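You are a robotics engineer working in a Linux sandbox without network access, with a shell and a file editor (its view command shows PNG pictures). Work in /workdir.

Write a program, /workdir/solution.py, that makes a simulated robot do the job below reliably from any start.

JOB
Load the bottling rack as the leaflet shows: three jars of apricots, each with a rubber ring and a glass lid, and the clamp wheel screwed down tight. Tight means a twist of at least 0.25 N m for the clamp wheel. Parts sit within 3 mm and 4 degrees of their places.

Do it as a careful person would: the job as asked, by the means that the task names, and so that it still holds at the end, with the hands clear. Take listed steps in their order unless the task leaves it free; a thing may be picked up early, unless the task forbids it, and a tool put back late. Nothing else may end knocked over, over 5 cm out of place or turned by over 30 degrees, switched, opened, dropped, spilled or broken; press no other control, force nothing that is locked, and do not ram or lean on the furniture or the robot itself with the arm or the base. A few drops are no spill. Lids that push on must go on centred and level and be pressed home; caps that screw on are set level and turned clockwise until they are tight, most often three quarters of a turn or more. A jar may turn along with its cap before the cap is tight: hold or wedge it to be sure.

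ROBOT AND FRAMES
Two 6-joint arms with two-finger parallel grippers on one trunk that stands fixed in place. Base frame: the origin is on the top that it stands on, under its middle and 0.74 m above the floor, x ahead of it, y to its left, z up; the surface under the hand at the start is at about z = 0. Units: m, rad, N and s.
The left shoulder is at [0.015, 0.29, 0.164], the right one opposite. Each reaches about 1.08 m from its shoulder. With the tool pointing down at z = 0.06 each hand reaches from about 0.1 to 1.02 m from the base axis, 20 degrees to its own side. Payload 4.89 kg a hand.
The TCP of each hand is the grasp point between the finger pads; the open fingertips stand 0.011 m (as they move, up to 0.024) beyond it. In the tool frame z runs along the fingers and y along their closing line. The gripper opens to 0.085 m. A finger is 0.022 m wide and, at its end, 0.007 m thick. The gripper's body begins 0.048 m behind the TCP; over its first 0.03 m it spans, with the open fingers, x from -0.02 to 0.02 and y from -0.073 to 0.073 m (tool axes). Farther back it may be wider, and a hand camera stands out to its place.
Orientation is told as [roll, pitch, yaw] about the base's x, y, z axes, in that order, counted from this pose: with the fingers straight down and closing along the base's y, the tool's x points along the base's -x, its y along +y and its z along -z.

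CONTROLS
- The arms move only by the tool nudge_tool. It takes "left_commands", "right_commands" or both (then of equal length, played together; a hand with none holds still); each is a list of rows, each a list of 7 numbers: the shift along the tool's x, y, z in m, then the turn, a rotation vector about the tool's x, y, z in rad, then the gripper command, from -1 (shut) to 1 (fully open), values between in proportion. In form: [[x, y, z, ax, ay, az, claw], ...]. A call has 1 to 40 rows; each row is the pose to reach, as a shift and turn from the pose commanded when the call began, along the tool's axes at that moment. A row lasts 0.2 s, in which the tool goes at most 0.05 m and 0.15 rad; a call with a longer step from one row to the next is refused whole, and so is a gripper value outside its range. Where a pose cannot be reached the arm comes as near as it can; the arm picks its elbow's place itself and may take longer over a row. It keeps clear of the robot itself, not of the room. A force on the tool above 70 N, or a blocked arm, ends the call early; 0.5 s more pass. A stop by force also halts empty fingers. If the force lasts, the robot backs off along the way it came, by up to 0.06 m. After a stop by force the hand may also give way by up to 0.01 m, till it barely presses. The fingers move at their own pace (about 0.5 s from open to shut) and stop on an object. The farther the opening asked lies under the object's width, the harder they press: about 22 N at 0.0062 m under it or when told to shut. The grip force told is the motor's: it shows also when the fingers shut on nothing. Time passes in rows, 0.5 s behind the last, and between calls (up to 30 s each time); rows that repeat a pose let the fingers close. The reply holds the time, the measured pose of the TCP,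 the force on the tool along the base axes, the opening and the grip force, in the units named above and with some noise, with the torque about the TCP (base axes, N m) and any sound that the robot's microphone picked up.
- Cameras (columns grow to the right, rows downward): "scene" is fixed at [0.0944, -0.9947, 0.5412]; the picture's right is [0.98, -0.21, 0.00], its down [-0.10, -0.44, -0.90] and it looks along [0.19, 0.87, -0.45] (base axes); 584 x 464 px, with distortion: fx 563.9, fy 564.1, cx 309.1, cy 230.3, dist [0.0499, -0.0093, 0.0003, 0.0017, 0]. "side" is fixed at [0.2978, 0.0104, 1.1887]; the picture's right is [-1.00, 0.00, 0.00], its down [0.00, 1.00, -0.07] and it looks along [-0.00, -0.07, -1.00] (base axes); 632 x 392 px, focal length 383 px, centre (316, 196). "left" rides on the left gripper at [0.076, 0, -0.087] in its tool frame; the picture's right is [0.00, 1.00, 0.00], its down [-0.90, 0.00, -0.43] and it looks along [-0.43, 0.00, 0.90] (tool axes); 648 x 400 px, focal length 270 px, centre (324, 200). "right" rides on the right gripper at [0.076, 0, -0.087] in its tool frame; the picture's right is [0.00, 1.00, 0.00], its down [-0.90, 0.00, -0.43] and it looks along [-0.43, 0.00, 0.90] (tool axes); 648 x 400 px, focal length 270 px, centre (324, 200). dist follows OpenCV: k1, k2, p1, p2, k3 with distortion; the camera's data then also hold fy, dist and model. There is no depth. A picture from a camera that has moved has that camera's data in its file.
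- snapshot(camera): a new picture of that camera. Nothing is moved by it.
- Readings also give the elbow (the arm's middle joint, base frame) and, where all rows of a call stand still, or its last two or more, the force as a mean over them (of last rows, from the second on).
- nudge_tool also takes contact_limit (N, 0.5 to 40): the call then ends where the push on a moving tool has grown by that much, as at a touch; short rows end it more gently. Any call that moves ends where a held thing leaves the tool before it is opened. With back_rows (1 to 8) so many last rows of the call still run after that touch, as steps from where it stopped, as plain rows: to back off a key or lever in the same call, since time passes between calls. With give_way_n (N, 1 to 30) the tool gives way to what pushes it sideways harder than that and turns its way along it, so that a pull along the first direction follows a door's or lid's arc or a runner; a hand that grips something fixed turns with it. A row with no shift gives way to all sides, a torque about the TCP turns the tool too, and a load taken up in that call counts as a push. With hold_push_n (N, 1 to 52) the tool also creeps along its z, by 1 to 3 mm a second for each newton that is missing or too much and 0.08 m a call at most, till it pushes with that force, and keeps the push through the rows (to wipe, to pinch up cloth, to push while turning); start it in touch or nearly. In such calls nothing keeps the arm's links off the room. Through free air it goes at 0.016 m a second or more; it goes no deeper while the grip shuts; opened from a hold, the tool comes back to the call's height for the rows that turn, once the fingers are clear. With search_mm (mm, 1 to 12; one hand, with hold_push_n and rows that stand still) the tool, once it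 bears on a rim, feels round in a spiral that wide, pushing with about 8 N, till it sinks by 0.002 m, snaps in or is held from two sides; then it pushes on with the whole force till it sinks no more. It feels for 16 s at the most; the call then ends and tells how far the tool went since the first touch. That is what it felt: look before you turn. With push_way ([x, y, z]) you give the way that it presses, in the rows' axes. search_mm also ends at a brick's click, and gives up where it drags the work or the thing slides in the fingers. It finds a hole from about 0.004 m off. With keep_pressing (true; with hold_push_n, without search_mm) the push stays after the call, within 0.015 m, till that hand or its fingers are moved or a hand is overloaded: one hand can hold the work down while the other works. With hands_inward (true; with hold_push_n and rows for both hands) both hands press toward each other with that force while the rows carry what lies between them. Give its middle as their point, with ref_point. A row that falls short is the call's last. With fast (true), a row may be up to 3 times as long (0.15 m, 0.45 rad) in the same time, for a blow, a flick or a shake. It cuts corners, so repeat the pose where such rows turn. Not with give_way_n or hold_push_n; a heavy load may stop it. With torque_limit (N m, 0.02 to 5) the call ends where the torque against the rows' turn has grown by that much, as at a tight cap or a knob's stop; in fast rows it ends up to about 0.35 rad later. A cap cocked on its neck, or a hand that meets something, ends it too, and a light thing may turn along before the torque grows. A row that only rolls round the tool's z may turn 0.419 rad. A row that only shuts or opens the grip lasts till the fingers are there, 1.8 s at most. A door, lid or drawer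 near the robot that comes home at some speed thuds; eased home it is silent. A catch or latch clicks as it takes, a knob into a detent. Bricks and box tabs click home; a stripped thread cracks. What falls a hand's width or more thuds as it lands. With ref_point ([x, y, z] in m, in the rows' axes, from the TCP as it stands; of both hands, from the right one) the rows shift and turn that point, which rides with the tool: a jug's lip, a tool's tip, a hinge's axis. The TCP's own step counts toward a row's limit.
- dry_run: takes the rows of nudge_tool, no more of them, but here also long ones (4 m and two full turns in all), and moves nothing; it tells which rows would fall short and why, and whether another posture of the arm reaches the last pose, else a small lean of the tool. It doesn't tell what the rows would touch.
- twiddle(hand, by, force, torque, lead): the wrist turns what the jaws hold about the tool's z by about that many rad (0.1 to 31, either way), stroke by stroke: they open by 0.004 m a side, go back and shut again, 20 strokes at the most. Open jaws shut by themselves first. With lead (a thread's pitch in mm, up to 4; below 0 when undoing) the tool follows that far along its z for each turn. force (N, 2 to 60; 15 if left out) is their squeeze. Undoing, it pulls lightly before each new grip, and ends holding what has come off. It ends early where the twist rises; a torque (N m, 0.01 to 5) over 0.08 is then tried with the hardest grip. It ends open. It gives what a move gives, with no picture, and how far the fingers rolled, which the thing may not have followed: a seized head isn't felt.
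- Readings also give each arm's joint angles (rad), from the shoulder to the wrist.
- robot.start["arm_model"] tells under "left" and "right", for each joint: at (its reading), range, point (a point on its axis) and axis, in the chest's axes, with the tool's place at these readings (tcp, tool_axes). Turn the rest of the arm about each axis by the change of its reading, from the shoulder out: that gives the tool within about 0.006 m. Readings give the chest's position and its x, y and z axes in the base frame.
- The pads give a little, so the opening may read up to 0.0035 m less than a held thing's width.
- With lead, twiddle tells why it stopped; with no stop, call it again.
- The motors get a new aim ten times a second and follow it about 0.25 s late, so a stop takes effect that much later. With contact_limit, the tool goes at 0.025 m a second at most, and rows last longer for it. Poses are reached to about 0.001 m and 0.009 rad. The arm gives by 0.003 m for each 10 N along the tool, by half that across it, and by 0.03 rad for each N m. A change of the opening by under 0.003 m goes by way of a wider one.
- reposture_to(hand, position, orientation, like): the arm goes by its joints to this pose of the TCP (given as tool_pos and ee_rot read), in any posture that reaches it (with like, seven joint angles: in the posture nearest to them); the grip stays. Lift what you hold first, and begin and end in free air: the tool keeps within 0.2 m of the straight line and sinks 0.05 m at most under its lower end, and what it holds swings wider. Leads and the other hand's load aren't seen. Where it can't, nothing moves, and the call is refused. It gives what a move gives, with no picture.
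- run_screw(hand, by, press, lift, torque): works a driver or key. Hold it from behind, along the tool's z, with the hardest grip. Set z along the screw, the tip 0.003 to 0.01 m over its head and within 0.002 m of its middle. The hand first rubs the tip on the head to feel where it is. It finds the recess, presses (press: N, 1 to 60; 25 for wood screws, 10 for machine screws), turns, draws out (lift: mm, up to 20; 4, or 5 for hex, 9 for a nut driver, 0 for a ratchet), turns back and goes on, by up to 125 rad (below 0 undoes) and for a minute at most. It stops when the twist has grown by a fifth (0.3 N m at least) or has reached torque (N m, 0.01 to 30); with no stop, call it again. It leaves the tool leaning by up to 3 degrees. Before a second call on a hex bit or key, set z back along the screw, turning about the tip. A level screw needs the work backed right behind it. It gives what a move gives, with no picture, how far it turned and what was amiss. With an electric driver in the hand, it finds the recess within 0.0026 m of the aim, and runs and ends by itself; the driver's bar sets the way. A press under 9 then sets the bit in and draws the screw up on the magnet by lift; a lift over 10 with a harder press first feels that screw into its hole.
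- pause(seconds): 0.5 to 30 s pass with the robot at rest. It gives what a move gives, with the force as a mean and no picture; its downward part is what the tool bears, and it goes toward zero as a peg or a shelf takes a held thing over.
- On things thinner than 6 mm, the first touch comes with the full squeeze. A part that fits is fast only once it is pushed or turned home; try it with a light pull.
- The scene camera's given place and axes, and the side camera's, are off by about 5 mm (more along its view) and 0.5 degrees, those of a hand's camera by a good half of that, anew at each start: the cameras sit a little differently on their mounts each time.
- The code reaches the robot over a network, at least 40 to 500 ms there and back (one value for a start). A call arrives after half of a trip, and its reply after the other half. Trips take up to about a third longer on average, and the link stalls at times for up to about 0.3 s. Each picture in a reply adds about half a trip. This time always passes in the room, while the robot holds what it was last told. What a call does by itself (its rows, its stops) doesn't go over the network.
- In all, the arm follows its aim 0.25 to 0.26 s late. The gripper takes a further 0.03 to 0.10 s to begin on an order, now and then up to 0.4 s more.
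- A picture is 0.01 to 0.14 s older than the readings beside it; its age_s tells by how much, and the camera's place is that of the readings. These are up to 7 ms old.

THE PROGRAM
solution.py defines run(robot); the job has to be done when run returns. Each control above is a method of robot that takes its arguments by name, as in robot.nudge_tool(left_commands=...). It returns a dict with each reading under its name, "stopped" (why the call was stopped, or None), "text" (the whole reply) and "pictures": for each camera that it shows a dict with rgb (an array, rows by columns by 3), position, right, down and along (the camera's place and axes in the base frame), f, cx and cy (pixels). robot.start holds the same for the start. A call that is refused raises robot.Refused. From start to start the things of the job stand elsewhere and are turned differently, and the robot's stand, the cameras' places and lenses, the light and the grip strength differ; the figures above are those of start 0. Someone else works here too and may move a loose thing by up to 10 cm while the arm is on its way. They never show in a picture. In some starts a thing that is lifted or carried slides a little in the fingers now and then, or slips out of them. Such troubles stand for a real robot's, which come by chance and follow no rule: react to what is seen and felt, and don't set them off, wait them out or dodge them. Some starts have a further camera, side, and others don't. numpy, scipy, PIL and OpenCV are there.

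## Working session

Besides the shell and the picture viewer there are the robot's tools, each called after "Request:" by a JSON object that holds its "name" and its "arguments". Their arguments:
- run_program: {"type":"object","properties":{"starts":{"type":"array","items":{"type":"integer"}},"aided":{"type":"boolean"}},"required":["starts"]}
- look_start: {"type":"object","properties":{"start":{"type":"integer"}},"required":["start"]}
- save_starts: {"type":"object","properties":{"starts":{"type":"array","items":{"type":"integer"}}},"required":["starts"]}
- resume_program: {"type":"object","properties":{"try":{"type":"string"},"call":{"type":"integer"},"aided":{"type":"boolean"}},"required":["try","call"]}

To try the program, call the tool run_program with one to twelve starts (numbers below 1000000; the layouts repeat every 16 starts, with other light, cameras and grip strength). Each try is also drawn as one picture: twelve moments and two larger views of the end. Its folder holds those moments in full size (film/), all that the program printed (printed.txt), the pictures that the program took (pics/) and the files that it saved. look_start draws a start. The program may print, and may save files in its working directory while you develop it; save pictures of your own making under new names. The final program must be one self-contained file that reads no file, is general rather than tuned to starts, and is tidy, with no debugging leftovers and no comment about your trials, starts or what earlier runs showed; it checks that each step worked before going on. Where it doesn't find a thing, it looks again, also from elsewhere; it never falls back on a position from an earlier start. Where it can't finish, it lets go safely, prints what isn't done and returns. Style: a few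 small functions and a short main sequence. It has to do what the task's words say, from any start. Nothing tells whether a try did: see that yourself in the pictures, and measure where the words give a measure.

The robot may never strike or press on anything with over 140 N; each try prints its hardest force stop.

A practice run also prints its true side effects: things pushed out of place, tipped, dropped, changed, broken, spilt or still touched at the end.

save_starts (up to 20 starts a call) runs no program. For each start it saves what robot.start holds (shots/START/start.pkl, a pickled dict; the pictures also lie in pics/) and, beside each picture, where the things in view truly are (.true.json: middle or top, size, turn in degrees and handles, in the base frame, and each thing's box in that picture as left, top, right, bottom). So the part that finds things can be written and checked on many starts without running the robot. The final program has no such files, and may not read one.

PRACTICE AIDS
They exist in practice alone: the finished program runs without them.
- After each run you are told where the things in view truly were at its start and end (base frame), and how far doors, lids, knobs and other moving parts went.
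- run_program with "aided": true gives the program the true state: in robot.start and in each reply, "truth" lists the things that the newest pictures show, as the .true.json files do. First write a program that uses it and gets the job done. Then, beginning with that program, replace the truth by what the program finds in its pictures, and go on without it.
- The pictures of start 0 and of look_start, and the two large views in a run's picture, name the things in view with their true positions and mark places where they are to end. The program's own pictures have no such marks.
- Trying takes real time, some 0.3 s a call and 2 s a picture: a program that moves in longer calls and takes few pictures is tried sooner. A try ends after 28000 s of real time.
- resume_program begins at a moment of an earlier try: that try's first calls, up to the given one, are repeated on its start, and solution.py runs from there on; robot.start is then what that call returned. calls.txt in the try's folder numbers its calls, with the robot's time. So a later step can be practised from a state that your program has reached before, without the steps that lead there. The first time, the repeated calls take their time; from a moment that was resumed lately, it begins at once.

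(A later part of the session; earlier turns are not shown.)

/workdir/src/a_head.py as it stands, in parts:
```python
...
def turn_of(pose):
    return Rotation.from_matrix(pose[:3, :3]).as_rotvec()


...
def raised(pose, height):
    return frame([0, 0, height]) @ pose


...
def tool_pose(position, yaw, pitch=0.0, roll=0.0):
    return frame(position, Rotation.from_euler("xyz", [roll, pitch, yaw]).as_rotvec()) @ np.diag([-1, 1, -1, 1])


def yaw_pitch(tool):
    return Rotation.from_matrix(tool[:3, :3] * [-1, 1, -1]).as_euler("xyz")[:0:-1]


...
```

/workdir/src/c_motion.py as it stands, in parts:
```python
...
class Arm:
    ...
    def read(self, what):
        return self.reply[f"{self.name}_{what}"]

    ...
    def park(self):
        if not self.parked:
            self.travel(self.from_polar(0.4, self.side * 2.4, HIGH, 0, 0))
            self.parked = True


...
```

```bash
cd /workdir; ls runs/011_start1; for s in 3; do echo "#### $s"; cut -c1-210 runs/011_start$s/trace.txt | head -70; tail -12 runs/011_start$s/printed.txt | cut -c1-250; done
```

```text
calls.txt
film
film.png
log.pkl
pics
printed.txt
solution.py
trace.txt
#### 3
    2   move run right at 474.6 -23.4 358.4 off 0.4 1.2 -1.6 F [-0.5, 0.5, -0.7] Tz 0.01 w 0.0852  
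   21   move travel left at 448.7 101.5 339.7 off -1.3 1.5 -0.3 F [-0.2, 0.0, -0.4] Tz 0.02 w 0.0854  
   25   move travel left at 262.6 79.5 338.6 off 2.6 -0.5 -1.4 F [-0.8, 0.0, 0.7] Tz -0.01 w 0.0854  
   37   move travel left at -233.2 691.5 359.7 off 1.8 1.3 -0.3 F [0.4, 0.6, 1.0] Tz -0.03 w 0.0854  
   52   move travel right at 259.4 -80.0 342.0 off -0.6 0.0 2.0 F [0.0, -0.3, 0.3] Tz 0.02 w 0.0852  
   57   move travel right at 481.7 -451.5 340.9 off 1.7 -1.5 0.9 F [0.0, 0.7, 0.6] Tz -0.02 w 0.0852  
   66   move travel right at 168.7 -697.9 341.5 off -1.3 2.1 1.5 F [0.2, -0.2, -0.4] Tz -0.01 w 0.0852  
   82 survey [('ring', [258, -64, 18]), ('ring', [268, 20, 18]), ('ring', [248, -148, 18]), ('lid', [372, -84, 0]), ('lid', [448, -248, 0]), ('lid', [422, -10, 0]), ('jar', [61, 559, 0]), ('jar', [221, 645, 0])
   87   move travel left at 354.5 156.0 239.8 off -1.7 -1.8 -0.2 F [0.3, 0.0, -0.1] Tz -0.01 w 0.0854  
  105 fit_mount 4 views q 0.76 stand 258.9 196.7 mount 1.3 1.9 3.4
  115   move travel left at -232.8 691.4 360.8 off 2.2 1.2 0.8 F [0.4, -0.8, -0.7] Tz 0.01 w 0.0854  
  115   dry right [0.86 1.21 0.24 0.   0.44] right hand would fall short: row 14, 15, 16, 17 (row 14: joint 6 at its end (1 is at the shoulder); short by 0.053 m and 3.089 rad
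  129   move travel right at 275.7 190.5 138.5 off -1.2 2.5 -1.5 F [0.1, -0.2, -0.7] Tz -0.01 w 0.0852  
  134   move travel right at 239.7 158.9 149.4 off 0.6 -3.0 -0.6 F [0.3, 0.3, 0.1] Tz 0.01 w 0.0852  
  140   move travel right at 244.3 209.8 143.1 off 2.0 2.0 3.1 F [0.2, -0.2, 0.7] Tz 0.04 w 0.0852  
  140 fit_mount 3 views q 0.74 stand 258.8 196.7 mount -0.8 -1.9 4.7
  140 == jar 0
  156 plan_pick left [0.28 0.95 0.05 0.12 0.  ] at 221.3 644.7 46.2
  162   [16] pick jar q 0.85 at 224.1 641.2 0.0 d -4.1 -0.1 0.0 tilt 0.0 | err 1.1 0.2 0.0 ttilt 0
  169   [17] pick jar q 0.55 at 224.4 641.1 0.0 d -0.1 -0.2 0.0 tilt 0.0 | err 1.4 0.1 0.0 ttilt 0
  172 pick held 0.1 0.0 45.6 w 0.0534
  178   [18] place jar q 0.41 at 349.7 163.8 122.3 d 0.0 -0.0 2.5 tilt 0.2 | err 0.8 -0.1 2.3 ttilt 0
  178   [18] find_seat stand q 0.92 at 259.0 197.1 0.0 d 0.1 0.5 0.0 tilt 0.0 | err -0.0 0.1 -0.0 ttilt 0
  186   move lower left at 307.8 180.0 51.7 off -0.3 -0.1 10.6 F [-1.7, 1.3, 2.5] Tz -0.01 w 0.0534 stopped in row 13 (left hand): the force on the tool changed by as much as was asked; the commanded pose now l
  192   move lower left at 309.7 179.7 51.6 off 1.9 -0.3 -0.1 F [-2.4, 0.6, 3.9] Tz -0.01 w 0.0534 stopped in row 2 (left hand): it sank and bears again, or is held from two sides; the commanded pose is now th 
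  192 lower False 1.6 -0.4 2.5
  196   [19] place jar q 0.42 at 350.8 164.1 120.5 d 0.1 -0.0 0.0 tilt 0.4 | err 0.9 -0.7 2.5 ttilt 0
  196   [19] find_seat stand q 0.90 at 259.1 196.4 0.0 d 0.3 -0.6 0.0 tilt 0.0 | err 0.1 -0.6 0.0 ttilt 0
  204   move lower left at 307.4 179.6 51.8 off -0.7 0.2 10.8 F [0.4, -0.6, -1.9] Tz 0.0 w 0.0534 stopped in row 14 (left hand): the force on the tool changed by as much as was asked; the commanded pose now l 
  209   move lower left at 308.2 180.7 52.2 off 0.8 1.1 0.4 F [-0.4, -0.3, -1.3] Tz -0.02 w 0.0534 stopped in row 2 (left hand): it sank and bears again, or is held from two sides; the commanded pose is now th 
  209 lower False 0.1 1.3 3.2
  213   [20] place jar q 0.44 at 350.9 163.7 119.7 d 0.1 0.0 -0.3 tilt 0.3 | err 1.0 -0.2 1.7 ttilt 0
  213   [20] find_seat stand q 0.92 at 258.6 196.4 0.0 d -0.5 -0.1 0.0 tilt 0.0 | err 0.6 0.4 -0.0 ttilt 0
  221   move lower left at 307.0 178.7 51.9 off -0.4 -0.6 10.6 F [0.1, -0.2, -1.1] Tz 0.01 w 0.0534 stopped in row 14 (left hand): the force on the tool changed by as much as was asked; the commanded pose now l
  226   move lower left at 309.1 179.0 51.8 off 2.1 0.3 -0.1 F [0.1, 0.0, -1.7] Tz -0.04 w 0.0534 stopped in row 2 (left hand): it sank and bears again, or is held from two sides; the commanded pose is now th [
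  226 lower False 1.7 -0.3 2.5
  230   [21] place jar q 0.48 at 351.4 163.4 117.8 d 0.9 0.0 -1.9 tilt 0.3 | err 1.5 -0.6 0.8 ttilt 0
  230   [21] find_seat stand q 0.93 at 258.6 196.2 0.0 d 0.1 -0.2 0.0 tilt 0.0 | err 0.6 0.2 -0.0 ttilt 0
  238   move lower left at 306.9 179.1 51.7 off 0.4 -0.1 8.5 F [0.2, -1.0, -2.5] Tz 0.01 w 0.0534 stopped in row 15 (left hand): the force on the tool changed by as much as was asked; the commanded pose now l 
  238 lower True 0.4 -0.1 0.5
  243   [22] is_seated jar q 0.71 at 306.8 178.9 6.0 d -0.7 -0.5 0.0 tilt 0.0 | err -0.2 -0.1 -0.0 ttilt 0
  243 == jar 1
  256   move travel left at -235.7 687.9 360.1 off -0.7 -2.3 0.1 F [-0.6, 0.4, -0.4] Tz -0.01 w 0.0847  
  256   dry right [ 0.84  1.37  0.05 -0.43  0.  ] right hand would fall short: row 16, 17, 18 (row 16: joint 6 at its end (1 is at the shoulder); short by 0.105 m and 3.456 rad; an
  256   dry right [0.84 1.37 0.05 0.1  0.  ] right hand would fall short: row 15, 16, 17, 18 (row 15: joint 6 at its end (1 is at the shoulder); short by 0.065 m and 3.002 rad
  256   dry right [ 0.84  1.37  0.05 -0.16  0.  ] right hand would fall short: row 15, 16, 17, 18 (row 15: joint 6 at its end (1 is at the shoulder); short by 0.069 m and 3.211 rad
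  256   dry right [0.84 1.37 0.05 0.36 0.  ] right hand would fall short: row 14, 15, 16, 17, 18 (row 14: joint 6 at its end (1 is at the shoulder); short by 0.043 m and 2.81 
  256   dry right [0.84 1.37 0.05 0.88 0.  ] right hand would fall short: row 12, 13, 14, 15, 16, 17, 18 (row 12: joint 6 at its end (1 is at the shoulder); short by 0.037 m a
  256   dry right [0.84 1.37 0.05 1.15 0.  ] right hand would fall short: row 12, 13, 14, 15, 16, 17, 18 (row 12: joint 6 at its end (1 is at the shoulder); short by 0.034 m a
  256   dry right [ 0.84  1.37  0.05 -0.69  0.  ] right hand would fall short: row 17, 18 (row 17: joint 6 at its end (1 is at the shoulder); short by 0.185 m and 3.735 rad; anothe
  256   dry right [0.84 1.37 0.05 0.62 0.  ] right hand would fall short: row 13, 14, 15, 16, 17, 18 (row 13: joint 6 at its end (1 is at the shoulder); short by 0.038 m and 2
  256   dry right [0.84 1.37 0.05 1.41 0.  ] right hand would fall short: row 11, 12, 13, 14, 15, 16, 17, 18 (row 11: joint 6 at its end (1 is at the shoulder); short by 0.034
  256   dry right [0.84 1.37 0.05 1.67 0.  ] right hand would fall short: row 11, 12, 13, 14, 15, 16, 17, 18 (row 11: joint 6 at its end (1 is at the shoulder); short by 0.031
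  256   dry right [0.84 1.37 0.05 1.93 0.  ] right hand would fall short: row 10, 11, 12, 13, 14, 15, 16, 17, 18 (row 10: joint 6 at its end (1 is at the shoulder); short by 0
  256   dry right [0.84 1.37 0.05 2.19 0.  ] right hand would fall short: row 10, 11, 12, 13, 14, 15, 16, 17, 18 (row 10: joint 6 at its end (1 is at the shoulder); short by 0
  256   dry right [ 0.84  1.37  0.05 -2.26  0.  ] right hand would fall short: row 17, 18 (row 17: the arm would meet the other arm; short by 0.097 m and 0.052 rad; another posture
  256   dry right [0.84 1.37 0.05 2.45 0.  ] right hand would fall short: row 10, 11, 12, 13, 14, 15, 16, 17, 18 (row 10: joint 6 at its end (1 is at the shoulder); short by 0
  256   dry right [ 0.84  1.37  0.05 -2.    0.  ] right hand would fall short: row 17, 18 (row 17: the arm would meet the other arm; short by 0.097 m and 0.07 rad; another posture 
  256   dry right [ 0.84  1.37  0.05 -2.52  0.  ] right hand would fall short: row 17, 18 (row 17: the arm would meet the other arm; short by 0.097 m and 0.035 rad; another posture
  256   dry right [ 0.87  1.33  0.05 -0.65  0.2 ] right hand would fall short: row 16, 17 (row 16: joint 6 at its end (1 is at the shoulder); short by 0.194 m and 3.735 rad; anothe
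  256   dry right [ 0.86  1.32  0.05 -0.9   0.2 ] right hand would fall short: row 16, 17 (row 16: joint 3 at its end (1 is at the shoulder); short by 0.068 m and 0.052 rad; anothe
  256   dry right [0.87 1.42 0.05 1.09 0.2 ] right hand would fall short: row 12, 13, 14, 15, 16, 17, 18 (row 12: joint 6 at its end (1 is at the shoulder); short by 0.03 m an
  256   dry right [ 0.85  1.31  0.05 -1.15  0.2 ] right hand would fall short: row 16, 17 (row 16: joint 3 at its end (1 is at the shoulder); short by 0.055 m and 0.035 rad; anothe
  256   dry right [ 0.83  1.31  0.05 -1.41  0.2 ] right hand would fall short: row 16, 17 (row 16: the arm would meet the other arm; short by 0.049 m and 0.035 rad; another posture
  256   dry right [0.85 1.43 0.05 1.35 0.2 ] right hand would fall short: row 11, 12, 13, 14, 15, 16, 17, 18 (row 11: joint 6 at its end (1 is at the shoulder); short by 0.03 
  256   dry right [ 0.82  1.31  0.05 -1.67  0.2 ] right hand would fall short: row 16, 17 (row 16: the arm would meet the other arm; short by 0.047 m and 0.035 rad; another posture
  256   dry right [0.84 1.43 0.05 1.61 0.2 ] right hand would fall short: row 11, 12, 13, 14, 15, 16, 17, 18 (row 11: joint 6 at its end (1 is at the shoulder); short by 0.028
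  256   dry right [0.83 1.43 0.05 1.87 0.2 ] right hand would fall short: row 10, 11, 12, 13, 14, 15, 16, 17, 18 (row 10: joint 6 at its end (1 is at the shoulder); short by 0
  256   dry right [ 0.81  1.32  0.05 -1.94  0.2 ] right hand would fall short: row 16, 17 (row 16: the arm would meet the other arm; short by 0.045 m and 0.035 rad; another posture
  256   dry right [0.81 1.43 0.05 2.14 0.2 ] right hand would fall short: row 10, 11, 12, 13, 14, 15, 16, 17, 18 (row 10: joint 6 at its end (1 is at the shoulder); short by 0
Stopped: no jar could be fetched and seated. Not done: jar 2, jar 3, ring 1, ring 2, ring 3, lid 1, lid 2, lid 3, wheel 1, tightening the wheel.
```

```bash
cd /workdir; sed -n 60,140p runs/011_start1/trace.txt | cut -c1-200
```

```text
  176   dry left [ 0.78 -1.35  0.04  0.1   0.  ] left hand would fall short: row 15, 16, 17, 18 (row 15: joint 6 at its end (1 is at the shoulder); short by 0.062 m and 3.159 rad;
  176   dry left [ 0.7  -1.36  0.04 -0.39  0.  ] left hand would fall short: row 14, 15, 16, 17, 18 (row 14: joint 6 at its end (1 is at the shoulder); short by 0.04 m and 2.793 r
  176   dry left [ 0.78 -1.35  0.04 -0.17  0.  ] left hand would fall short: row 14, 15, 16, 17, 18 (row 14: joint 6 at its end (1 is at the shoulder); short by 0.044 m and 2.95 r
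  176   dry left [ 0.78 -1.35  0.04 -0.43  0.  ] left hand would fall short: row 14, 15, 16, 17, 18 (row 14: joint 6 at its end (1 is at the shoulder); short by 0.04 m and 2.74 ra
  176   dry left [ 0.7  -1.36  0.04  0.4   0.  ] left hand would fall short: row 16 (row 16: joint 6 at its end (1 is at the shoulder); short by 0.088 m and 3.421 rad; another pos
  176   dry left [ 0.78 -1.35  0.04  0.36  0.  ] left hand would fall short: row 16, 17, 18 (row 16: joint 6 at its end (1 is at the shoulder); short by 0.095 m and 3.403 rad; ano
  176   dry left [ 0.7  -1.36  0.04 -0.65  0.  ] left hand would fall short: row 13, 14, 15, 16, 17, 18 (row 13: joint 6 at its end (1 is at the shoulder); short by 0.039 m and 2.
  176   dry left [ 0.78 -1.35  0.04 -0.69  0.  ] left hand would fall short: row 13, 14, 15, 16, 17, 18 (row 13: joint 6 at its end (1 is at the shoulder); short by 0.038 m and 2.
  176   dry left [ 0.61 -1.37  0.04 -2.51  0.  ] left hand would fall short: row 10, 11, 12, 13, 14, 15, 16, 17, 18 (row 10: joint 6 at its end (1 is at the shoulder); short by 0.
  176 plan_pick left [ 0.61 -1.37  0.04  0.89  0.  ] at 184.0 -178.0 37.7
  190   move travel left at 182.1 -173.9 127.9 off -1.9 4.1 0.9 F [-0.3, -0.4, 0.6] Tz 0.0 w 0.0852  
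  190   [21] pick ring q 0.85 at 176.9 -184.5 17.5 d -0.9 -0.8 0.0 tilt 0.0 | err -0.1 0.5 0.0 ttilt 0
  196   move pick left at 177.1 -186.9 36.7 off 0.2 -2.4 -1.0 F [0.5, -0.1, 0.2] Tz 0.01 w 0.0704  
  196   [22] pick ring q 0.53 at 176.6 -184.6 17.5 d -0.4 -0.2 0.0 tilt 0.0 | err -0.4 0.4 0.0 ttilt 0
  200 pick held 1.0 -0.0 20.7 w 0.0502
  203   [23] place ring q 0.38 at 466.0 -54.7 120.0 d 15.9 -1.8 -0.5 tilt 48.8 | err 12.1 -7.8 -10.0 ttilt 43
  203   [23] find_seat stand q 0.46 at 359.9 -26.0 0.0 d -0.8 0.6 0.0 tilt 0.0 | err -0.1 -0.0 -0.0 ttilt 0
  203   [23] find_seat jar q 0.73 at 413.2 -24.1 6.0 d 1.2 0.0 0.0 tilt 0.0 | err 0.2 -0.1 -0.0 ttilt 0
  205   move lower left at 412.7 -22.6 114.5 off -1.3 1.9 -0.2 F [0.6, 0.0, 0.5] Tz 0.01 w 0.0502  
  208   move lower left at 417.6 -23.5 104.9 off 3.6 1.0 26.2 F [3.5, 4.8, 13.1] Tz -0.04 w 0.0029 stopped in row 8 (left hand): the force on the tool changed by as much as was asked; the commanded po
  208 lower False 3.6 1.0 18.2
  210   move place left at 414.6 -24.8 119.1 off -3.0 -1.3 -5.8 F [0.7, -0.1, 0.8] Tz -0.03 w 0.0029  
  210 place FAILED
  213   move let_go left at 416.0 -25.2 176.4 off 1.4 -0.4 -2.7 F [0.2, -0.7, 0.4] Tz 0.03 w 0.0705  
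  214 plan_pick left [ 0.7  -1.37  0.04  0.03  0.  ] at 202.0 -266.0 37.7
  218   move travel left at 199.8 -262.9 133.8 off -2.2 3.1 6.8 F [0.3, 0.6, -0.6] Tz -0.03 w 0.0853  
  218   [25] pick ring q 0.86 at 201.2 -266.0 17.5 d -0.3 -0.7 0.0 tilt 0.0 | err 0.2 0.0 0.0 ttilt 0
  225   move pick left at 201.7 -269.4 33.0 off 0.5 -3.4 -4.7 F [0.6, -0.8, 0.0] Tz -0.01 w 0.0707  
  225   [26] pick ring q 0.57 at 200.9 -266.2 17.5 d 0.0 -0.4 0.0 tilt 0.0 | err -0.1 -0.2 0.0 ttilt 0
  228   move pick left at 202.6 -265.9 69.4 off 1.4 0.1 1.7 F [-0.5, -0.9, 0.0] Tz -0.03 w 0.0531  
  228 pick held 3.3 0.0 15.6 w 0.0531
  231   move travel left at 451.8 -45.9 134.9 off -2.4 1.4 -0.7 F [0.1, -0.7, 0.0] Tz 0.0 w 0.0531  
  231   [27] place ring q 0.53 at 447.9 -43.9 121.0 d -1.1 -0.1 1.7 tilt 1.4 | err -1.1 0.1 1.5 ttilt 3
  231   [27] find_seat stand q 0.45 at 360.3 -26.5 0.0 d 0.3 -0.5 0.0 tilt 0.0 | err 0.3 -0.5 -0.0 ttilt 0
  231   [27] find_seat jar q 0.86 at 412.8 -23.8 6.0 d 0.6 0.8 0.0 tilt 0.0 | err 0.8 -0.8 -0.0 ttilt 0
  237   move lower left at 418.0 -27.3 90.7 off 1.6 -1.6 18.7 F [-0.6, -0.6, 1.3] Tz -0.01 w 0.0531 stopped in row 10 (left hand): the force on the tool changed by as much as was asked; the commanded 
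  254   move lower left at 415.2 -23.6 85.7 off -2.8 3.7 -5.0 F [1.4, -1.2, 7.8] Tz 0.01 w 0.0531  ['the left tool went since the first touch: [-0.0028, 0.0037, -0.0042]']
  254 lower False -1.2 2.1 5.7
  256   move place left at 415.0 -23.2 102.8 off -0.2 0.4 -2.9 F [0.3, -0.7, -1.6] Tz 0.01 w 0.0531  
  257   [28] place ring q 0.51 at 450.0 -45.5 122.2 d -0.6 -0.2 1.5 tilt 7.6 | err -1.8 0.4 3.7 ttilt 5
  257   [28] find_seat stand q 0.61 at 360.4 -26.1 0.0 d 0.1 0.4 0.0 tilt 0.0 | err 0.4 -0.1 -0.0 ttilt 0
  257   [28] find_seat jar q 0.15 at 413.5 -24.7 6.0 d 1.2 -0.5 0.0 tilt 0.0 | err 76.5 47.3 -0.0 ttilt 0
  259   move place left at 452.5 -46.2 301.7 off -1.3 2.0 1.7 F [-0.2, 0.1, -0.5] Tz -0.05 w 0.0531  
  262   [30] place ring q 0.51 at 447.4 -37.2 118.1 d 0.1 -0.1 -0.0 tilt 0.5 | err -1.6 0.8 2.6 ttilt 4
  262   [30] find_seat stand q 0.62 at 360.1 -26.3 0.0 d -0.3 -0.2 0.0 tilt 0.0 | err 0.1 -0.3 -0.0 ttilt 0
  262   [30] find_seat jar q 0.07 at 414.6 -26.0 6.0 d 2.5 -1.7 0.0 tilt 0.0 | err 77.6 46.0 -0.0 ttilt 0
  267   [32] place ring q 0.50 at 446.4 -41.9 120.4 d -0.1 0.0 0.1 tilt 0.5 | err -2.6 1.1 2.9 ttilt 4
  267   [32] find_seat stand q 0.62 at 359.9 -26.4 0.0 d -0.2 -0.1 0.0 tilt 0.0 | err -0.1 -0.4 -0.0 ttilt 0
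  267   [32] find_seat jar q 0.12 at 413.9 -26.9 6.0 d 2.0 -2.4 0.0 tilt 0.0 | err 76.9 45.1 -0.0 ttilt 0
  269   move place left at 449.1 -44.2 298.6 off 1.1 -1.9 -1.4 F [0.3, -0.2, 0.5] Tz -0.04 w 0.0531  
  271   [34] place ring q 0.51 at 444.9 -40.4 118.6 d 0.0 0.0 -0.0 tilt 0.5 | err -2.2 0.6 3.1 ttilt 4
  271   [34] find_seat stand q 0.63 at 360.1 -26.3 0.0 d 0.2 0.1 0.0 tilt 0.0 | err 0.1 -0.3 -0.0 ttilt 0
  271   [34] find_seat jar q 0.13 at 414.1 -26.3 6.0 d 2.0 -1.9 0.0 tilt 0.0 | err 77.1 45.7 -0.0 ttilt 0
  273   move place left at 447.9 -38.8 300.7 off 0.2 2.3 0.7 F [-0.1, -0.2, -0.4] Tz -0.03 w 0.0531  
  273 place FAILED
  277   move travel left at 201.0 -269.5 171.5 off -0.2 -3.5 1.5 F [-0.2, 0.4, 0.3] Tz -0.01 w 0.0531  
  288   move put_back left at 201.3 -264.3 35.3 off 0.1 1.7 7.6 F [0.6, 1.0, -0.2] Tz 0.02 w 0.0531 stopped in row 7 (left hand): the force on the tool changed by as much as was asked; the commanded p
  292   move let_go left at 202.5 -266.9 127.3 off 1.2 -2.6 0.3 F [0.2, 0.2, -0.2] Tz 0.01 w 0.07  
  293 plan_pick left [ 0.7  -1.37  0.04 -0.1   0.  ] at 200.0 -262.0 37.7
  296   move travel left at 198.4 -259.8 125.9 off -1.6 2.2 -1.1 F [0.2, 0.1, -0.5] Tz 0.01 w 0.0847  
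  296   [37] pick ring q 0.87 at 200.0 -261.1 17.5 d -0.8 0.2 0.0 tilt 0.0 | err -0.0 -0.1 0.0 ttilt 0
  303   [38] pick ring q 0.58 at 200.1 -260.8 17.5 d -0.2 0.2 0.0 tilt 0.0 | err 0.1 0.2 0.0 ttilt 0
  309 pick FAILED
  309 plan_pick left [ 0.7  -1.37  0.04 -0.11  0.  ] at 200.0 -262.0 37.7
  311   [39] pick ring q 0.36 at 186.3 -264.6 17.5 d -1.3 0.7 0.0 tilt 0.0 | err 1.3 2.4 3.0 ttilt 20
  318   move pick left at 185.8 -261.9 36.9 off -0.5 2.7 -0.8 F [-0.7, 0.7, -0.6] Tz 0.01 w 0.07  
  318   [40] pick ring q 0.10 at 185.7 -262.6 17.5 d -2.1 0.0 0.0 tilt 0.0 | err 0.7 4.4 3.0 ttilt 20
  321   move let_go left at 185.2 -266.1 129.0 off -0.6 -4.2 2.0 F [0.0, -0.1, 0.3] Tz 0.02 w 0.07  
  323 pick FAILED
  323 plan_pick left [ 0.7  -1.39  0.04 -0.1   0.  ] at 186.0 -266.0 37.7
  325   move travel left at 187.7 -263.6 125.3 off 1.7 2.4 -1.7 F [-1.1, -0.4, -0.4] Tz 0.03 w 0.0852  
  325   [41] pick ring q 0.38 at 185.9 -265.0 17.5 d -0.9 0.2 0.0 tilt 0.0 | err 0.9 2.0 3.0 ttilt 20
  331   [42] pick ring q 0.15 at 185.7 -263.2 17.5 d -1.9 0.3 0.0 tilt 0.0 | err 0.7 3.8 3.0 ttilt 20
  336 pick FAILED
  336 plan_pick left [ 0.7  -1.39  0.04 -0.08  0.  ] at 186.0 -266.0 37.7
  338   move travel left at 184.4 -265.0 129.9 off -1.6 1.0 2.9 F [0.1, 0.1, 0.4] Tz 0.03 w 0.0848  
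  338   [43] pick ring q 0.40 at 185.8 -265.2 17.5 d -0.8 0.1 0.0 tilt 0.0 | err 0.8 1.8 3.0 ttilt 20
  345   move pick left at 185.6 -265.1 35.5 off -0.2 0.1 -2.2 F [0.0, 0.2, 0.3] Tz 0.0 w 0.0697  
  345   [44] pick ring q 0.14 at 182.5 -266.8 17.5 d 0.7 -3.7 0.0 tilt 0.0 | err -2.5 0.2 3.0 ttilt 20
  349 pick FAILED
  349 plan_pick left [ 0.7  -1.39  0.04 -0.09  0.  ] at 186.0 -266.0 37.7
```

```bash
cd /workdir; head -c 600 runs/011_start1/calls.txt; cat > dev/ex5.py <<'E'
import pickle
def run(robot):
    A=Arm(robot,'left'); B=Arm(robot,'right'); B.park()
    rng=np.random.default_rng(0); L=[]
    def go(goal,rest=1,**o):
        before=A.pose; ch=np.linalg.inv(before)@goal
        n=1+int(max(np.linalg.norm(ch[:3,3])/.04,np.linalg.norm(turn_of(ch))/.14))
        rows=[[*(ch[:3,3]*(k+1)/n).tolist(),*(turn_of(ch)*(k+1)/n).tolist(),1] for k in range(n)]
        rows+=rows[-1:]*rest
        A.reply=robot.nudge_tool(left_commands=rows,**o)
        L.append(dict(before=before,row=rows[-1],after=A.pose,goal=goal,q=A.read('joint angles'),rest=rest,o=o))
    for i in range(10):
        g=tool_pose([rng.uniform(.4,.7),rng.uniform(-.1,.6),rng.uniform(.33,.42)],rng.uniform(-1,1),rng.uniform(-.1,.4))
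        go(g); go(A.pose); go(A.pose,rest=3)
        go(g); go(g); go(g)
        go(raised(g,.03)); go(g,contact_limit=4)
    pickle.dump(L,open('L.pkl','wb'))
E
cat src/a_head.py src/c_motion.py dev/ex5.py > solution.py
```

```text
1 1.5 s nudge_tool
2 2.5 s nudge_tool
3 7.1 s nudge_tool
4 10.8 s nudge_tool
5 10.9 s dry_run
6 12.7 s nudge_tool
7 12.7 s snapshot
8 13.7 s dry_run
9 16.1 s nudge_tool
10 16.1 s snapshot
11 17.0 s dry_run
12 20.4 s nudge_tool
13 20.5 s snapshot
14 21.2 s dry_run
15 25.2 s nudge_tool
16 25.3 s snapshot
17 26.1 s dry_run
18 29.7 s nudge_tool
19 29.8 s snapshot
20 30.5 s dry_run
21 34.1 s nudge_tool
22 34.1 s snapshot
23 40.4 s nudge_tool
24 44.9 s nudge_tool
25 47.9 s nudge_tool
26 47.9 s dry_run
27 48.0 s dry_run
28 52.7 s nudge_tool
29 57.3 s nudge_tool
30 60.3 s nudge_tool
31 60.3 s snapshot
```

Request:
{"name": "run_program", "arguments": {"starts": [0]}}

```text
start 0: the program ran to its end; ended at 130 s after 82 calls; force stops 1, the hardest at 70 N; side effects: none; picture: runs/012_start0/film.png
truly, at the start (base frame, m): iron jar stand middle [0.346, 0.005, 0.05], turned -101.0 degrees; jar of apricots middle [0.297, -0.167, 0.034], turned -14.0 degrees; rubber ring middle [0.294, -0.272, 0.019], turned -115.0 degrees; glass lid middle [0.425, -0.404, 0.007], turned 126.0 degrees; jar of apricots middle [0.368, 0.347, 0.034], turned -65.0 degrees; rubber ring middle [0.258, -0.349, 0.019], turned -115.0 degrees; glass lid middle [0.433, -0.223, 0.007], turned -95.0 degrees; jar of apricots middle [0.158, 0.081, 0.034], turned 5.0 degrees; rubber ring middle [0.221, -0.426, 0.019], turned -115.0 degrees; glass lid middle [0.452, -0.503, 0.007], turned 159.0 degrees; clamp wheel middle [0.185, 0.23, 0.018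], turned -99.0 degrees; leaflet middle [0.633, -0.155, 0.133], turned -85.0 degrees
truly, at the end (base frame, m): iron jar stand middle [0.346, 0.005, 0.05], turned -101.0 degrees; jar of apricots middle [0.297, -0.167, 0.034], turned -14.0 degrees; rubber ring middle [0.294, -0.272, 0.019], turned -115.0 degrees; glass lid middle [0.425, -0.404, 0.007], turned 126.0 degrees; jar of apricots middle [0.368, 0.347, 0.034], turned -65.0 degrees; rubber ring middle [0.258, -0.349, 0.019], turned -115.0 degrees; glass lid middle [0.433, -0.223, 0.007], turned -95.0 degrees; jar of apricots middle [0.158, 0.081, 0.034], turned 5.0 degrees; rubber ring middle [0.221, -0.426, 0.019], turned -115.0 degrees; glass lid middle [0.452, -0.503, 0.007], turned 159.0 degrees; clamp wheel middle [0.185, 0.23, 0.018], turned -99.0 degrees; leaflet middle [0.633, -0.155, 0.133], turned -85.0 degrees
```

```bash
cd /workdir; cat > dev/an5.py <<'E'
import pickle,sys,numpy as np
exec(open('src/a_head.py').read())
L=pickle.load(open('runs/012_start0/L.pkl','rb'))
np.set_printoptions(precision=2,suppress=True,linewidth=200)
for i,l in enumerate(L[:32]):
    e=np.linalg.inv(l['goal'])@l['after']
    print(i,'len',round(np.linalg.norm(l['row'][:3]),3),'err',(l['after']-l['goal'])[:3,3]*1000,turn_of(e)*1000)
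def sim(mode):
    C=L[0]['before'].copy(); E=[]
    for l in L:
        s,r=np.array(l['row'][:3]),np.array(l['row'][3:6]); M=l['before'][:3,:3]; R=Rotation.from_rotvec(r).as_matrix()
        N=C.copy()
        N[:3,3]=(l['before'] if mode[2]=='m' else C)[:3,3]+(M if mode[0]=='m' else C[:3,:3])@s
        N[:3,:3]={'c':C[:3,:3]@R,'m':M@R@M.T@C[:3,:3],'a':M@R}[mode[1]]
        C=N; E.append(np.r_[(l['after']-C)[:3,3],turn_of(np.linalg.inv(C)@l['after'])]*1000)
    return np.array(E)
for mode in ('ccc','mmc','mcc','mac','mam'):
    E=sim(mode); print(mode,'std',E.std(0),'diffstd',np.diff(E,axis=0).std(0), 'med',np.median(abs(np.diff(E,axis=0)),axis=0))
E
python3 dev/an5.py
```

```text
0 len 0.045 err [ 0.51 -0.75  0.11] [-2.02  0.36  0.05]
1 len 0.0 err [-0.1  0.   0.1] [-0.  0. -0.]
2 len 0.0 err [ 0.   0.1 -0.1] [-0.  0. -0.]
3 len 0.001 err [ 0.41 -0.75  0.11] [-2.02  0.36  0.05]
4 len 0.001 err [0.01 1.15 0.01] [ 4.38 -4.63  1.97]
5 len 0.001 err [-0.29  0.15  0.01] [-2.02  0.36  0.05]
6 len 0.03 err [-0.59 -0.95  0.11] [-2.02  0.36  0.05]
7 len 0.03 err [-0.49  0.05  0.61] [-2.02  0.36  0.05]
8 len 0.257 err [-11.23 -26.75  -6.35] [-37.27   2.73 109.36]
9 len 0.0 err [-0.1  0.1  0.1] [-0. -0. -0.]
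10 len 0.0 err [0. 0. 0.] [-0. -0. -0.]
11 len 0.03 err [-12.73 -25.75  -5.55] [-38.73   7.36  94.36]
12 len 0.029 err [-13.23 -25.35  -5.05] [-35.83   5.41  89.73]
13 len 0.029 err [-26.83 -23.95  -2.15] [-35.65  16.29  80.27]
14 len 0.048 err [-12.43  -9.35 -10.15] [-13.61   7.42  27.27]
15 len 0.025 err [-19.83  -9.95  16.85] [-9.9  -9.56 20.79]
16 len 0.413 err [  3.14 179.28   0.73] [ 126.13   33.2  -411.05]
17 len 0.0 err [-0.5  0.2  0.2] [ 0.59 -1.01 -1.9 ]
18 len 0.0 err [ 0.   0.1 -0.1] [ 0.    1.   -0.01]
19 len 0.18 err [  2.04 173.78  -0.27] [ 125.9    27.36 -397.  ]
20 len 0.174 err [  0.54 168.38  -0.17] [ 120.73   23.54 -381.81]
21 len 0.168 err [  0.24 163.28  -1.17] [ 114.54   19.06 -370.47]
22 len 0.166 err [ -0.86 159.58 -31.77] [ 111.92   18.13 -361.85]
23 len 0.16 err [ -1.86 155.88  -1.97] [ 105.36   13.77 -352.41]
24 len 0.486 err [ 0.1  -0.23 -2.33] [ 2.06  0.66 -0.57]
25 len 0.0 err [ 0.3 -0.1  0.1] [ 0.  0. -0.]
26 len 0.0 err [-0.1  0.   0. ] [ 0.  0. -0.]
27 len 0.002 err [ 0.3  -0.63  0.57] [ 2.06  0.66 -0.57]
28 len 0.001 err [-0.5   0.57 -0.43] [ 2.06  0.66 -0.57]
29 len 0.001 err [ 0.5   0.47 -0.73] [ 2.06  0.66 -0.57]
30 len 0.031 err [-0.2  -0.93  1.07] [-3.94 -3.34 -0.58]
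31 len 0.031 err [0.   0.67 0.07] [-3.94 -1.34 -0.58]
ccc std [217.69 367.37  26.   242.82  64.64 860.61] diffstd [128.09 154.85  16.07  84.2   12.88 103.88] med [1.55 1.41 0.26 4.95 3.47 1.88]
mmc std [ 33.14 384.8   20.03 229.93  30.81 852.86] diffstd [  4.63  44.97   5.42  31.42   5.28 104.81] med [0.3  0.35 0.2  2.38 2.35 1.85]
mcc std [ 33.14 384.8   20.03 242.82  64.64 860.61] diffstd [  4.63  44.97   5.42  84.2   12.88 103.88] med [0.3  0.35 0.2  4.95 3.47 1.88]
mac std [ 33.14 384.8   20.03  32.71   8.49 103.45] diffstd [ 4.63 44.97  5.42 28.99  9.22 92.39] med [0.3  0.35 0.2  2.22 3.8  1.92]
mam std [  4.61  44.71   5.39  32.71   8.49 103.45] diffstd [ 4.34 39.76  7.67 28.99  9.22 92.39] med [0.5  0.79 0.37 2.22 3.8  1.92]
```

```bash
cd /workdir; cat >> dev/an5.py <<'E'
print('----')
bad=[np.linalg.norm((l['after']-l['goal'])[:3,3])>.008 for l in L]
print(''.join('X' if b else '.' for b in bad))
for mode in ('mmc','mac','mcc'):
    E=sim(mode); print(mode)
    for i in range(24,80,4):
        if not bad[i]: print(i,E[i]-E[24])
for i in (8,13,16): print(L[i]['goal'][:3,3],L[i]['q'])
E
python3 dev/an5.py | sed -n '/----/,$p'
```

```text
----
........X..XXXXXX..XXXXX......................................................X.
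mmc
24 [0. 0. 0. 0. 0. 0.]
28 [ 0.01 -0.15  0.24  4.12 -2.68 -1.32]
32 [-2.08 -0.72  0.89 -1.64  6.54  3.62]
36 [-1.77 -0.32  0.97 -2.7   2.66 -1.56]
40 [-1.86  0.24  0.13 -1.02  2.26 -3.27]
44 [-1.07 -0.56  0.48 -4.74 -1.2   1.88]
48 [ 0.19 -0.74 -0.9   1.43 -0.9   3.73]
52 [ 0.72  0.17 -0.62 -1.87  3.82  1.26]
56 [ 0.94  1.05 -0.35 -3.06 -4.14 -0.45]
60 [ 0.9   0.58 -0.46  0.78 -1.55  1.67]
64 [ 0.92  0.12 -0.41 -0.81  4.73 -1.26]
68 [ 0.91  0.4   0.12 -1.61 -1.69 -0.94]
72 [ -3.15   3.26  -0.63 -10.2   -2.35 -31.01]
76 [-12.72  10.34  -4.2  -29.78 -18.6  -68.48]
mac
24 [0. 0. 0. 0. 0. 0.]
28 [ 0.01 -0.15  0.24 -0.    0.    0.  ]
32 [-2.08 -0.72  0.89 -6.19  4.64  5.84]
36 [-1.77 -0.32  0.97 -0.53 -2.35 -1.99]
40 [-1.86  0.24  0.13 -1.42 -2.89 -2.27]
44 [-1.07 -0.56  0.48 -3.42 -4.88 -2.27]
48 [ 0.19 -0.74 -0.9  -1.9  -4.33 -0.44]
52 [ 0.72  0.17 -0.62 -6.73  2.67 -1.41]
56 [ 0.94  1.05 -0.35 -0.07 -4.55  0.66]
60 [ 0.9   0.58 -0.46 -0.15 -4.55  1.66]
64 [ 0.92  0.12 -0.41 -4.38 -0.45 -6.57]
68 [ 0.91  0.4   0.12  0.24 -2.47 -2.59]
72 [ -3.15   3.26  -0.63   1.7  -18.91 -27.09]
76 [-12.72  10.34  -4.2   -0.72 -12.97  -9.88]
mcc
24 [0. 0. 0. 0. 0. 0.]
28 [ 0.01 -0.15  0.24  1.69  4.67 -1.28]
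32 [-2.08 -0.72  0.89 72.63 33.08 19.2 ]
36 [-1.77 -0.32  0.97 63.83 25.13 12.3 ]
40 [-1.86  0.24  0.13 83.43 26.05 14.26]
44 [-1.07 -0.56  0.48 81.72 28.16 20.48]
48 [  0.19  -0.74  -0.9  -50.56  27.06  -1.97]
52 [  0.72   0.17  -0.62 -39.71  31.67  -2.39]
56 [   0.94    1.05   -0.35 -270.97  -14.82  -24.55]
60 [   0.9     0.58   -0.46 -275.03  -11.98  -23.53]
64 [  0.92   0.12  -0.41 -42.42  15.45  -6.98]
68 [  0.91   0.4    0.12 -39.8    7.03  -5.91]
72 [ -3.15   3.26  -0.63 417.8  -50.26  84.19]
76 [-12.72  10.34  -4.2  464.32 -80.96  68.78]
[0.67 0.32 0.4 ] [-0.016, 0.555, 0.0, 0.689, 0.874, 1.581, -0.042]
[0.67 0.32 0.4 ] [-0.021, 0.517, 0.0, 0.738, 0.871, 1.581, -0.017]
[ 0.64 -0.1   0.41] [0.339, 0.876, 0.0, 0.059, 0.639, 1.613, -0.157]
```

```bash
cd /workdir; sed -n 1,30p runs/012_start0/calls.txt | cut -c1-250; grep -n -v "nudge_tool$" runs/012_start0/calls.txt | cut -c1-250; python3 - <<'E'
import pickle,numpy as np
exec(open('src/a_head.py').read())
L=pickle.load(open('runs/012_start0/L.pkl','rb'))
np.set_printoptions(precision=3,suppress=True,linewidth=200)
for i in list(range(7,18))+list(range(70,80)): l=L[i]; print(i,l['goal'][:3,3],yaw_pitch(l['goal']),l['after'][:3,3],yaw_pitch(l['after']),l['q'])
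E
```

```text
1 4.7 s nudge_tool
2 9.0 s nudge_tool
3 11.6 s nudge_tool
4 12.7 s nudge_tool
5 14.2 s nudge_tool
6 15.4 s nudge_tool
7 16.5 s nudge_tool
8 17.6 s nudge_tool
9 18.8 s nudge_tool
10 20.9 s nudge_tool
11 23.4 s nudge_tool
12 24.5 s nudge_tool
13 26.0 s nudge_tool
14 27.1 s nudge_tool
15 28.1 s nudge_tool
16 29.9 s nudge_tool
17 31.2 s nudge_tool
18 33.6 s nudge_tool
19 36.5 s nudge_tool
20 38.4 s nudge_tool
21 40.0 s nudge_tool
22 40.9 s nudge_tool
23 41.9 s nudge_tool
24 42.9 s nudge_tool
25 43.9 s nudge_tool
26 44.8 s nudge_tool
27 48.4 s nudge_tool
28 49.5 s nudge_tool
29 51.1 s nudge_tool
30 52.4 s nudge_tool
7 [0.591 0.089 0.334] [-0.967  0.307] [0.591 0.089 0.334] [-0.967  0.307] [0.407, 0.475, 0.0, 0.97, 1.183, 1.735, -0.539]
8 [0.674 0.325 0.396] [0.087 0.368] [0.663 0.298 0.389] [-0.03  0.37] [-0.016, 0.555, 0.0, 0.689, 0.874, 1.581, -0.042]
9 [0.663 0.298 0.389] [-0.03  0.37] [0.662 0.298 0.389] [-0.03  0.37] [-0.016, 0.555, 0.0, 0.689, 0.874, 1.583, -0.042]
10 [0.662 0.298 0.389] [-0.03  0.37] [0.662 0.298 0.389] [-0.03  0.37] [-0.016, 0.555, 0.0, 0.689, 0.874, 1.583, -0.042]
11 [0.674 0.325 0.396] [0.087 0.368] [0.661 0.299 0.39 ] [-0.014  0.375] [-0.016, 0.555, 0.0, 0.688, 0.867, 1.583, -0.028]
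12 [0.674 0.325 0.396] [0.087 0.368] [0.661 0.299 0.391] [-0.009  0.373] [-0.017, 0.55, 0.0, 0.693, 0.871, 1.583, -0.024]
13 [0.674 0.325 0.396] [0.087 0.368] [0.647 0.301 0.394] [0.001 0.384] [-0.021, 0.517, 0.0, 0.738, 0.871, 1.581, -0.017]
14 [0.674 0.325 0.426] [0.087 0.368] [0.661 0.315 0.415] [0.058 0.375] [-0.049, 0.578, 0.0, 0.578, 0.782, 1.573, 0.007]
15 [0.674 0.325 0.396] [0.087 0.368] [0.654 0.315 0.412] [0.065 0.358] [-0.051, 0.527, 0.0, 0.67, 0.84, 1.567, 0.014]
16 [ 0.645 -0.098  0.407] [-0.933  0.265] [0.648 0.081 0.408] [-0.505  0.3  ] [0.339, 0.876, 0.0, 0.059, 0.639, 1.613, -0.157]
17 [0.648 0.081 0.408] [-0.505  0.3  ] [0.647 0.081 0.408] [-0.503  0.299] [0.339, 0.86, 0.0, 0.089, 0.654, 1.613, -0.157]
70 [0.571 0.125 0.413] [-0.324  0.096] [0.572 0.125 0.414] [-0.33   0.103] [0.298, 0.288, 0.0, 1.044, 1.227, 1.58, -0.031]
71 [0.571 0.125 0.383] [-0.324  0.096] [0.572 0.125 0.383] [-0.321  0.098] [0.293, 0.265, 0.0, 1.152, 1.321, 1.571, -0.028]
72 [0.667 0.059 0.386] [-0.832  0.316] [0.663 0.062 0.385] [-0.803  0.298] [0.386, 0.934, 0.0, 0.021, 0.682, 1.695, -0.4]
73 [0.663 0.062 0.385] [-0.803  0.298] [0.663 0.062 0.385] [-0.801  0.3  ] [0.386, 0.934, 0.0, 0.021, 0.681, 1.695, -0.4]
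74 [0.663 0.062 0.385] [-0.801  0.3  ] [0.663 0.062 0.385] [-0.801  0.3  ] [0.386, 0.934, 0.0, 0.021, 0.681, 1.695, -0.4]
75 [0.667 0.059 0.386] [-0.832  0.316] [0.663 0.062 0.385] [-0.812  0.3  ] [0.387, 0.932, 0.0, 0.024, 0.684, 1.696, -0.407]
76 [0.667 0.059 0.386] [-0.832  0.316] [0.662 0.062 0.384] [-0.821  0.304] [0.387, 0.918, 0.0, 0.056, 0.698, 1.698, -0.415]
77 [0.667 0.059 0.386] [-0.832  0.316] [0.663 0.062 0.385] [-0.819  0.3  ] [0.387, 0.923, 0.0, 0.045, 0.696, 1.698, -0.415]
78 [0.667 0.059 0.416] [-0.832  0.316] [0.662 0.062 0.386] [-0.819  0.3  ] [0.387, 0.93, 0.0, 0.026, 0.684, 1.698, -0.414]
79 [0.667 0.059 0.386] [-0.832  0.316] [0.663 0.062 0.385] [-0.827  0.3  ] [0.389, 0.932, 0.0, 0.026, 0.686, 1.7, -0.422]
```

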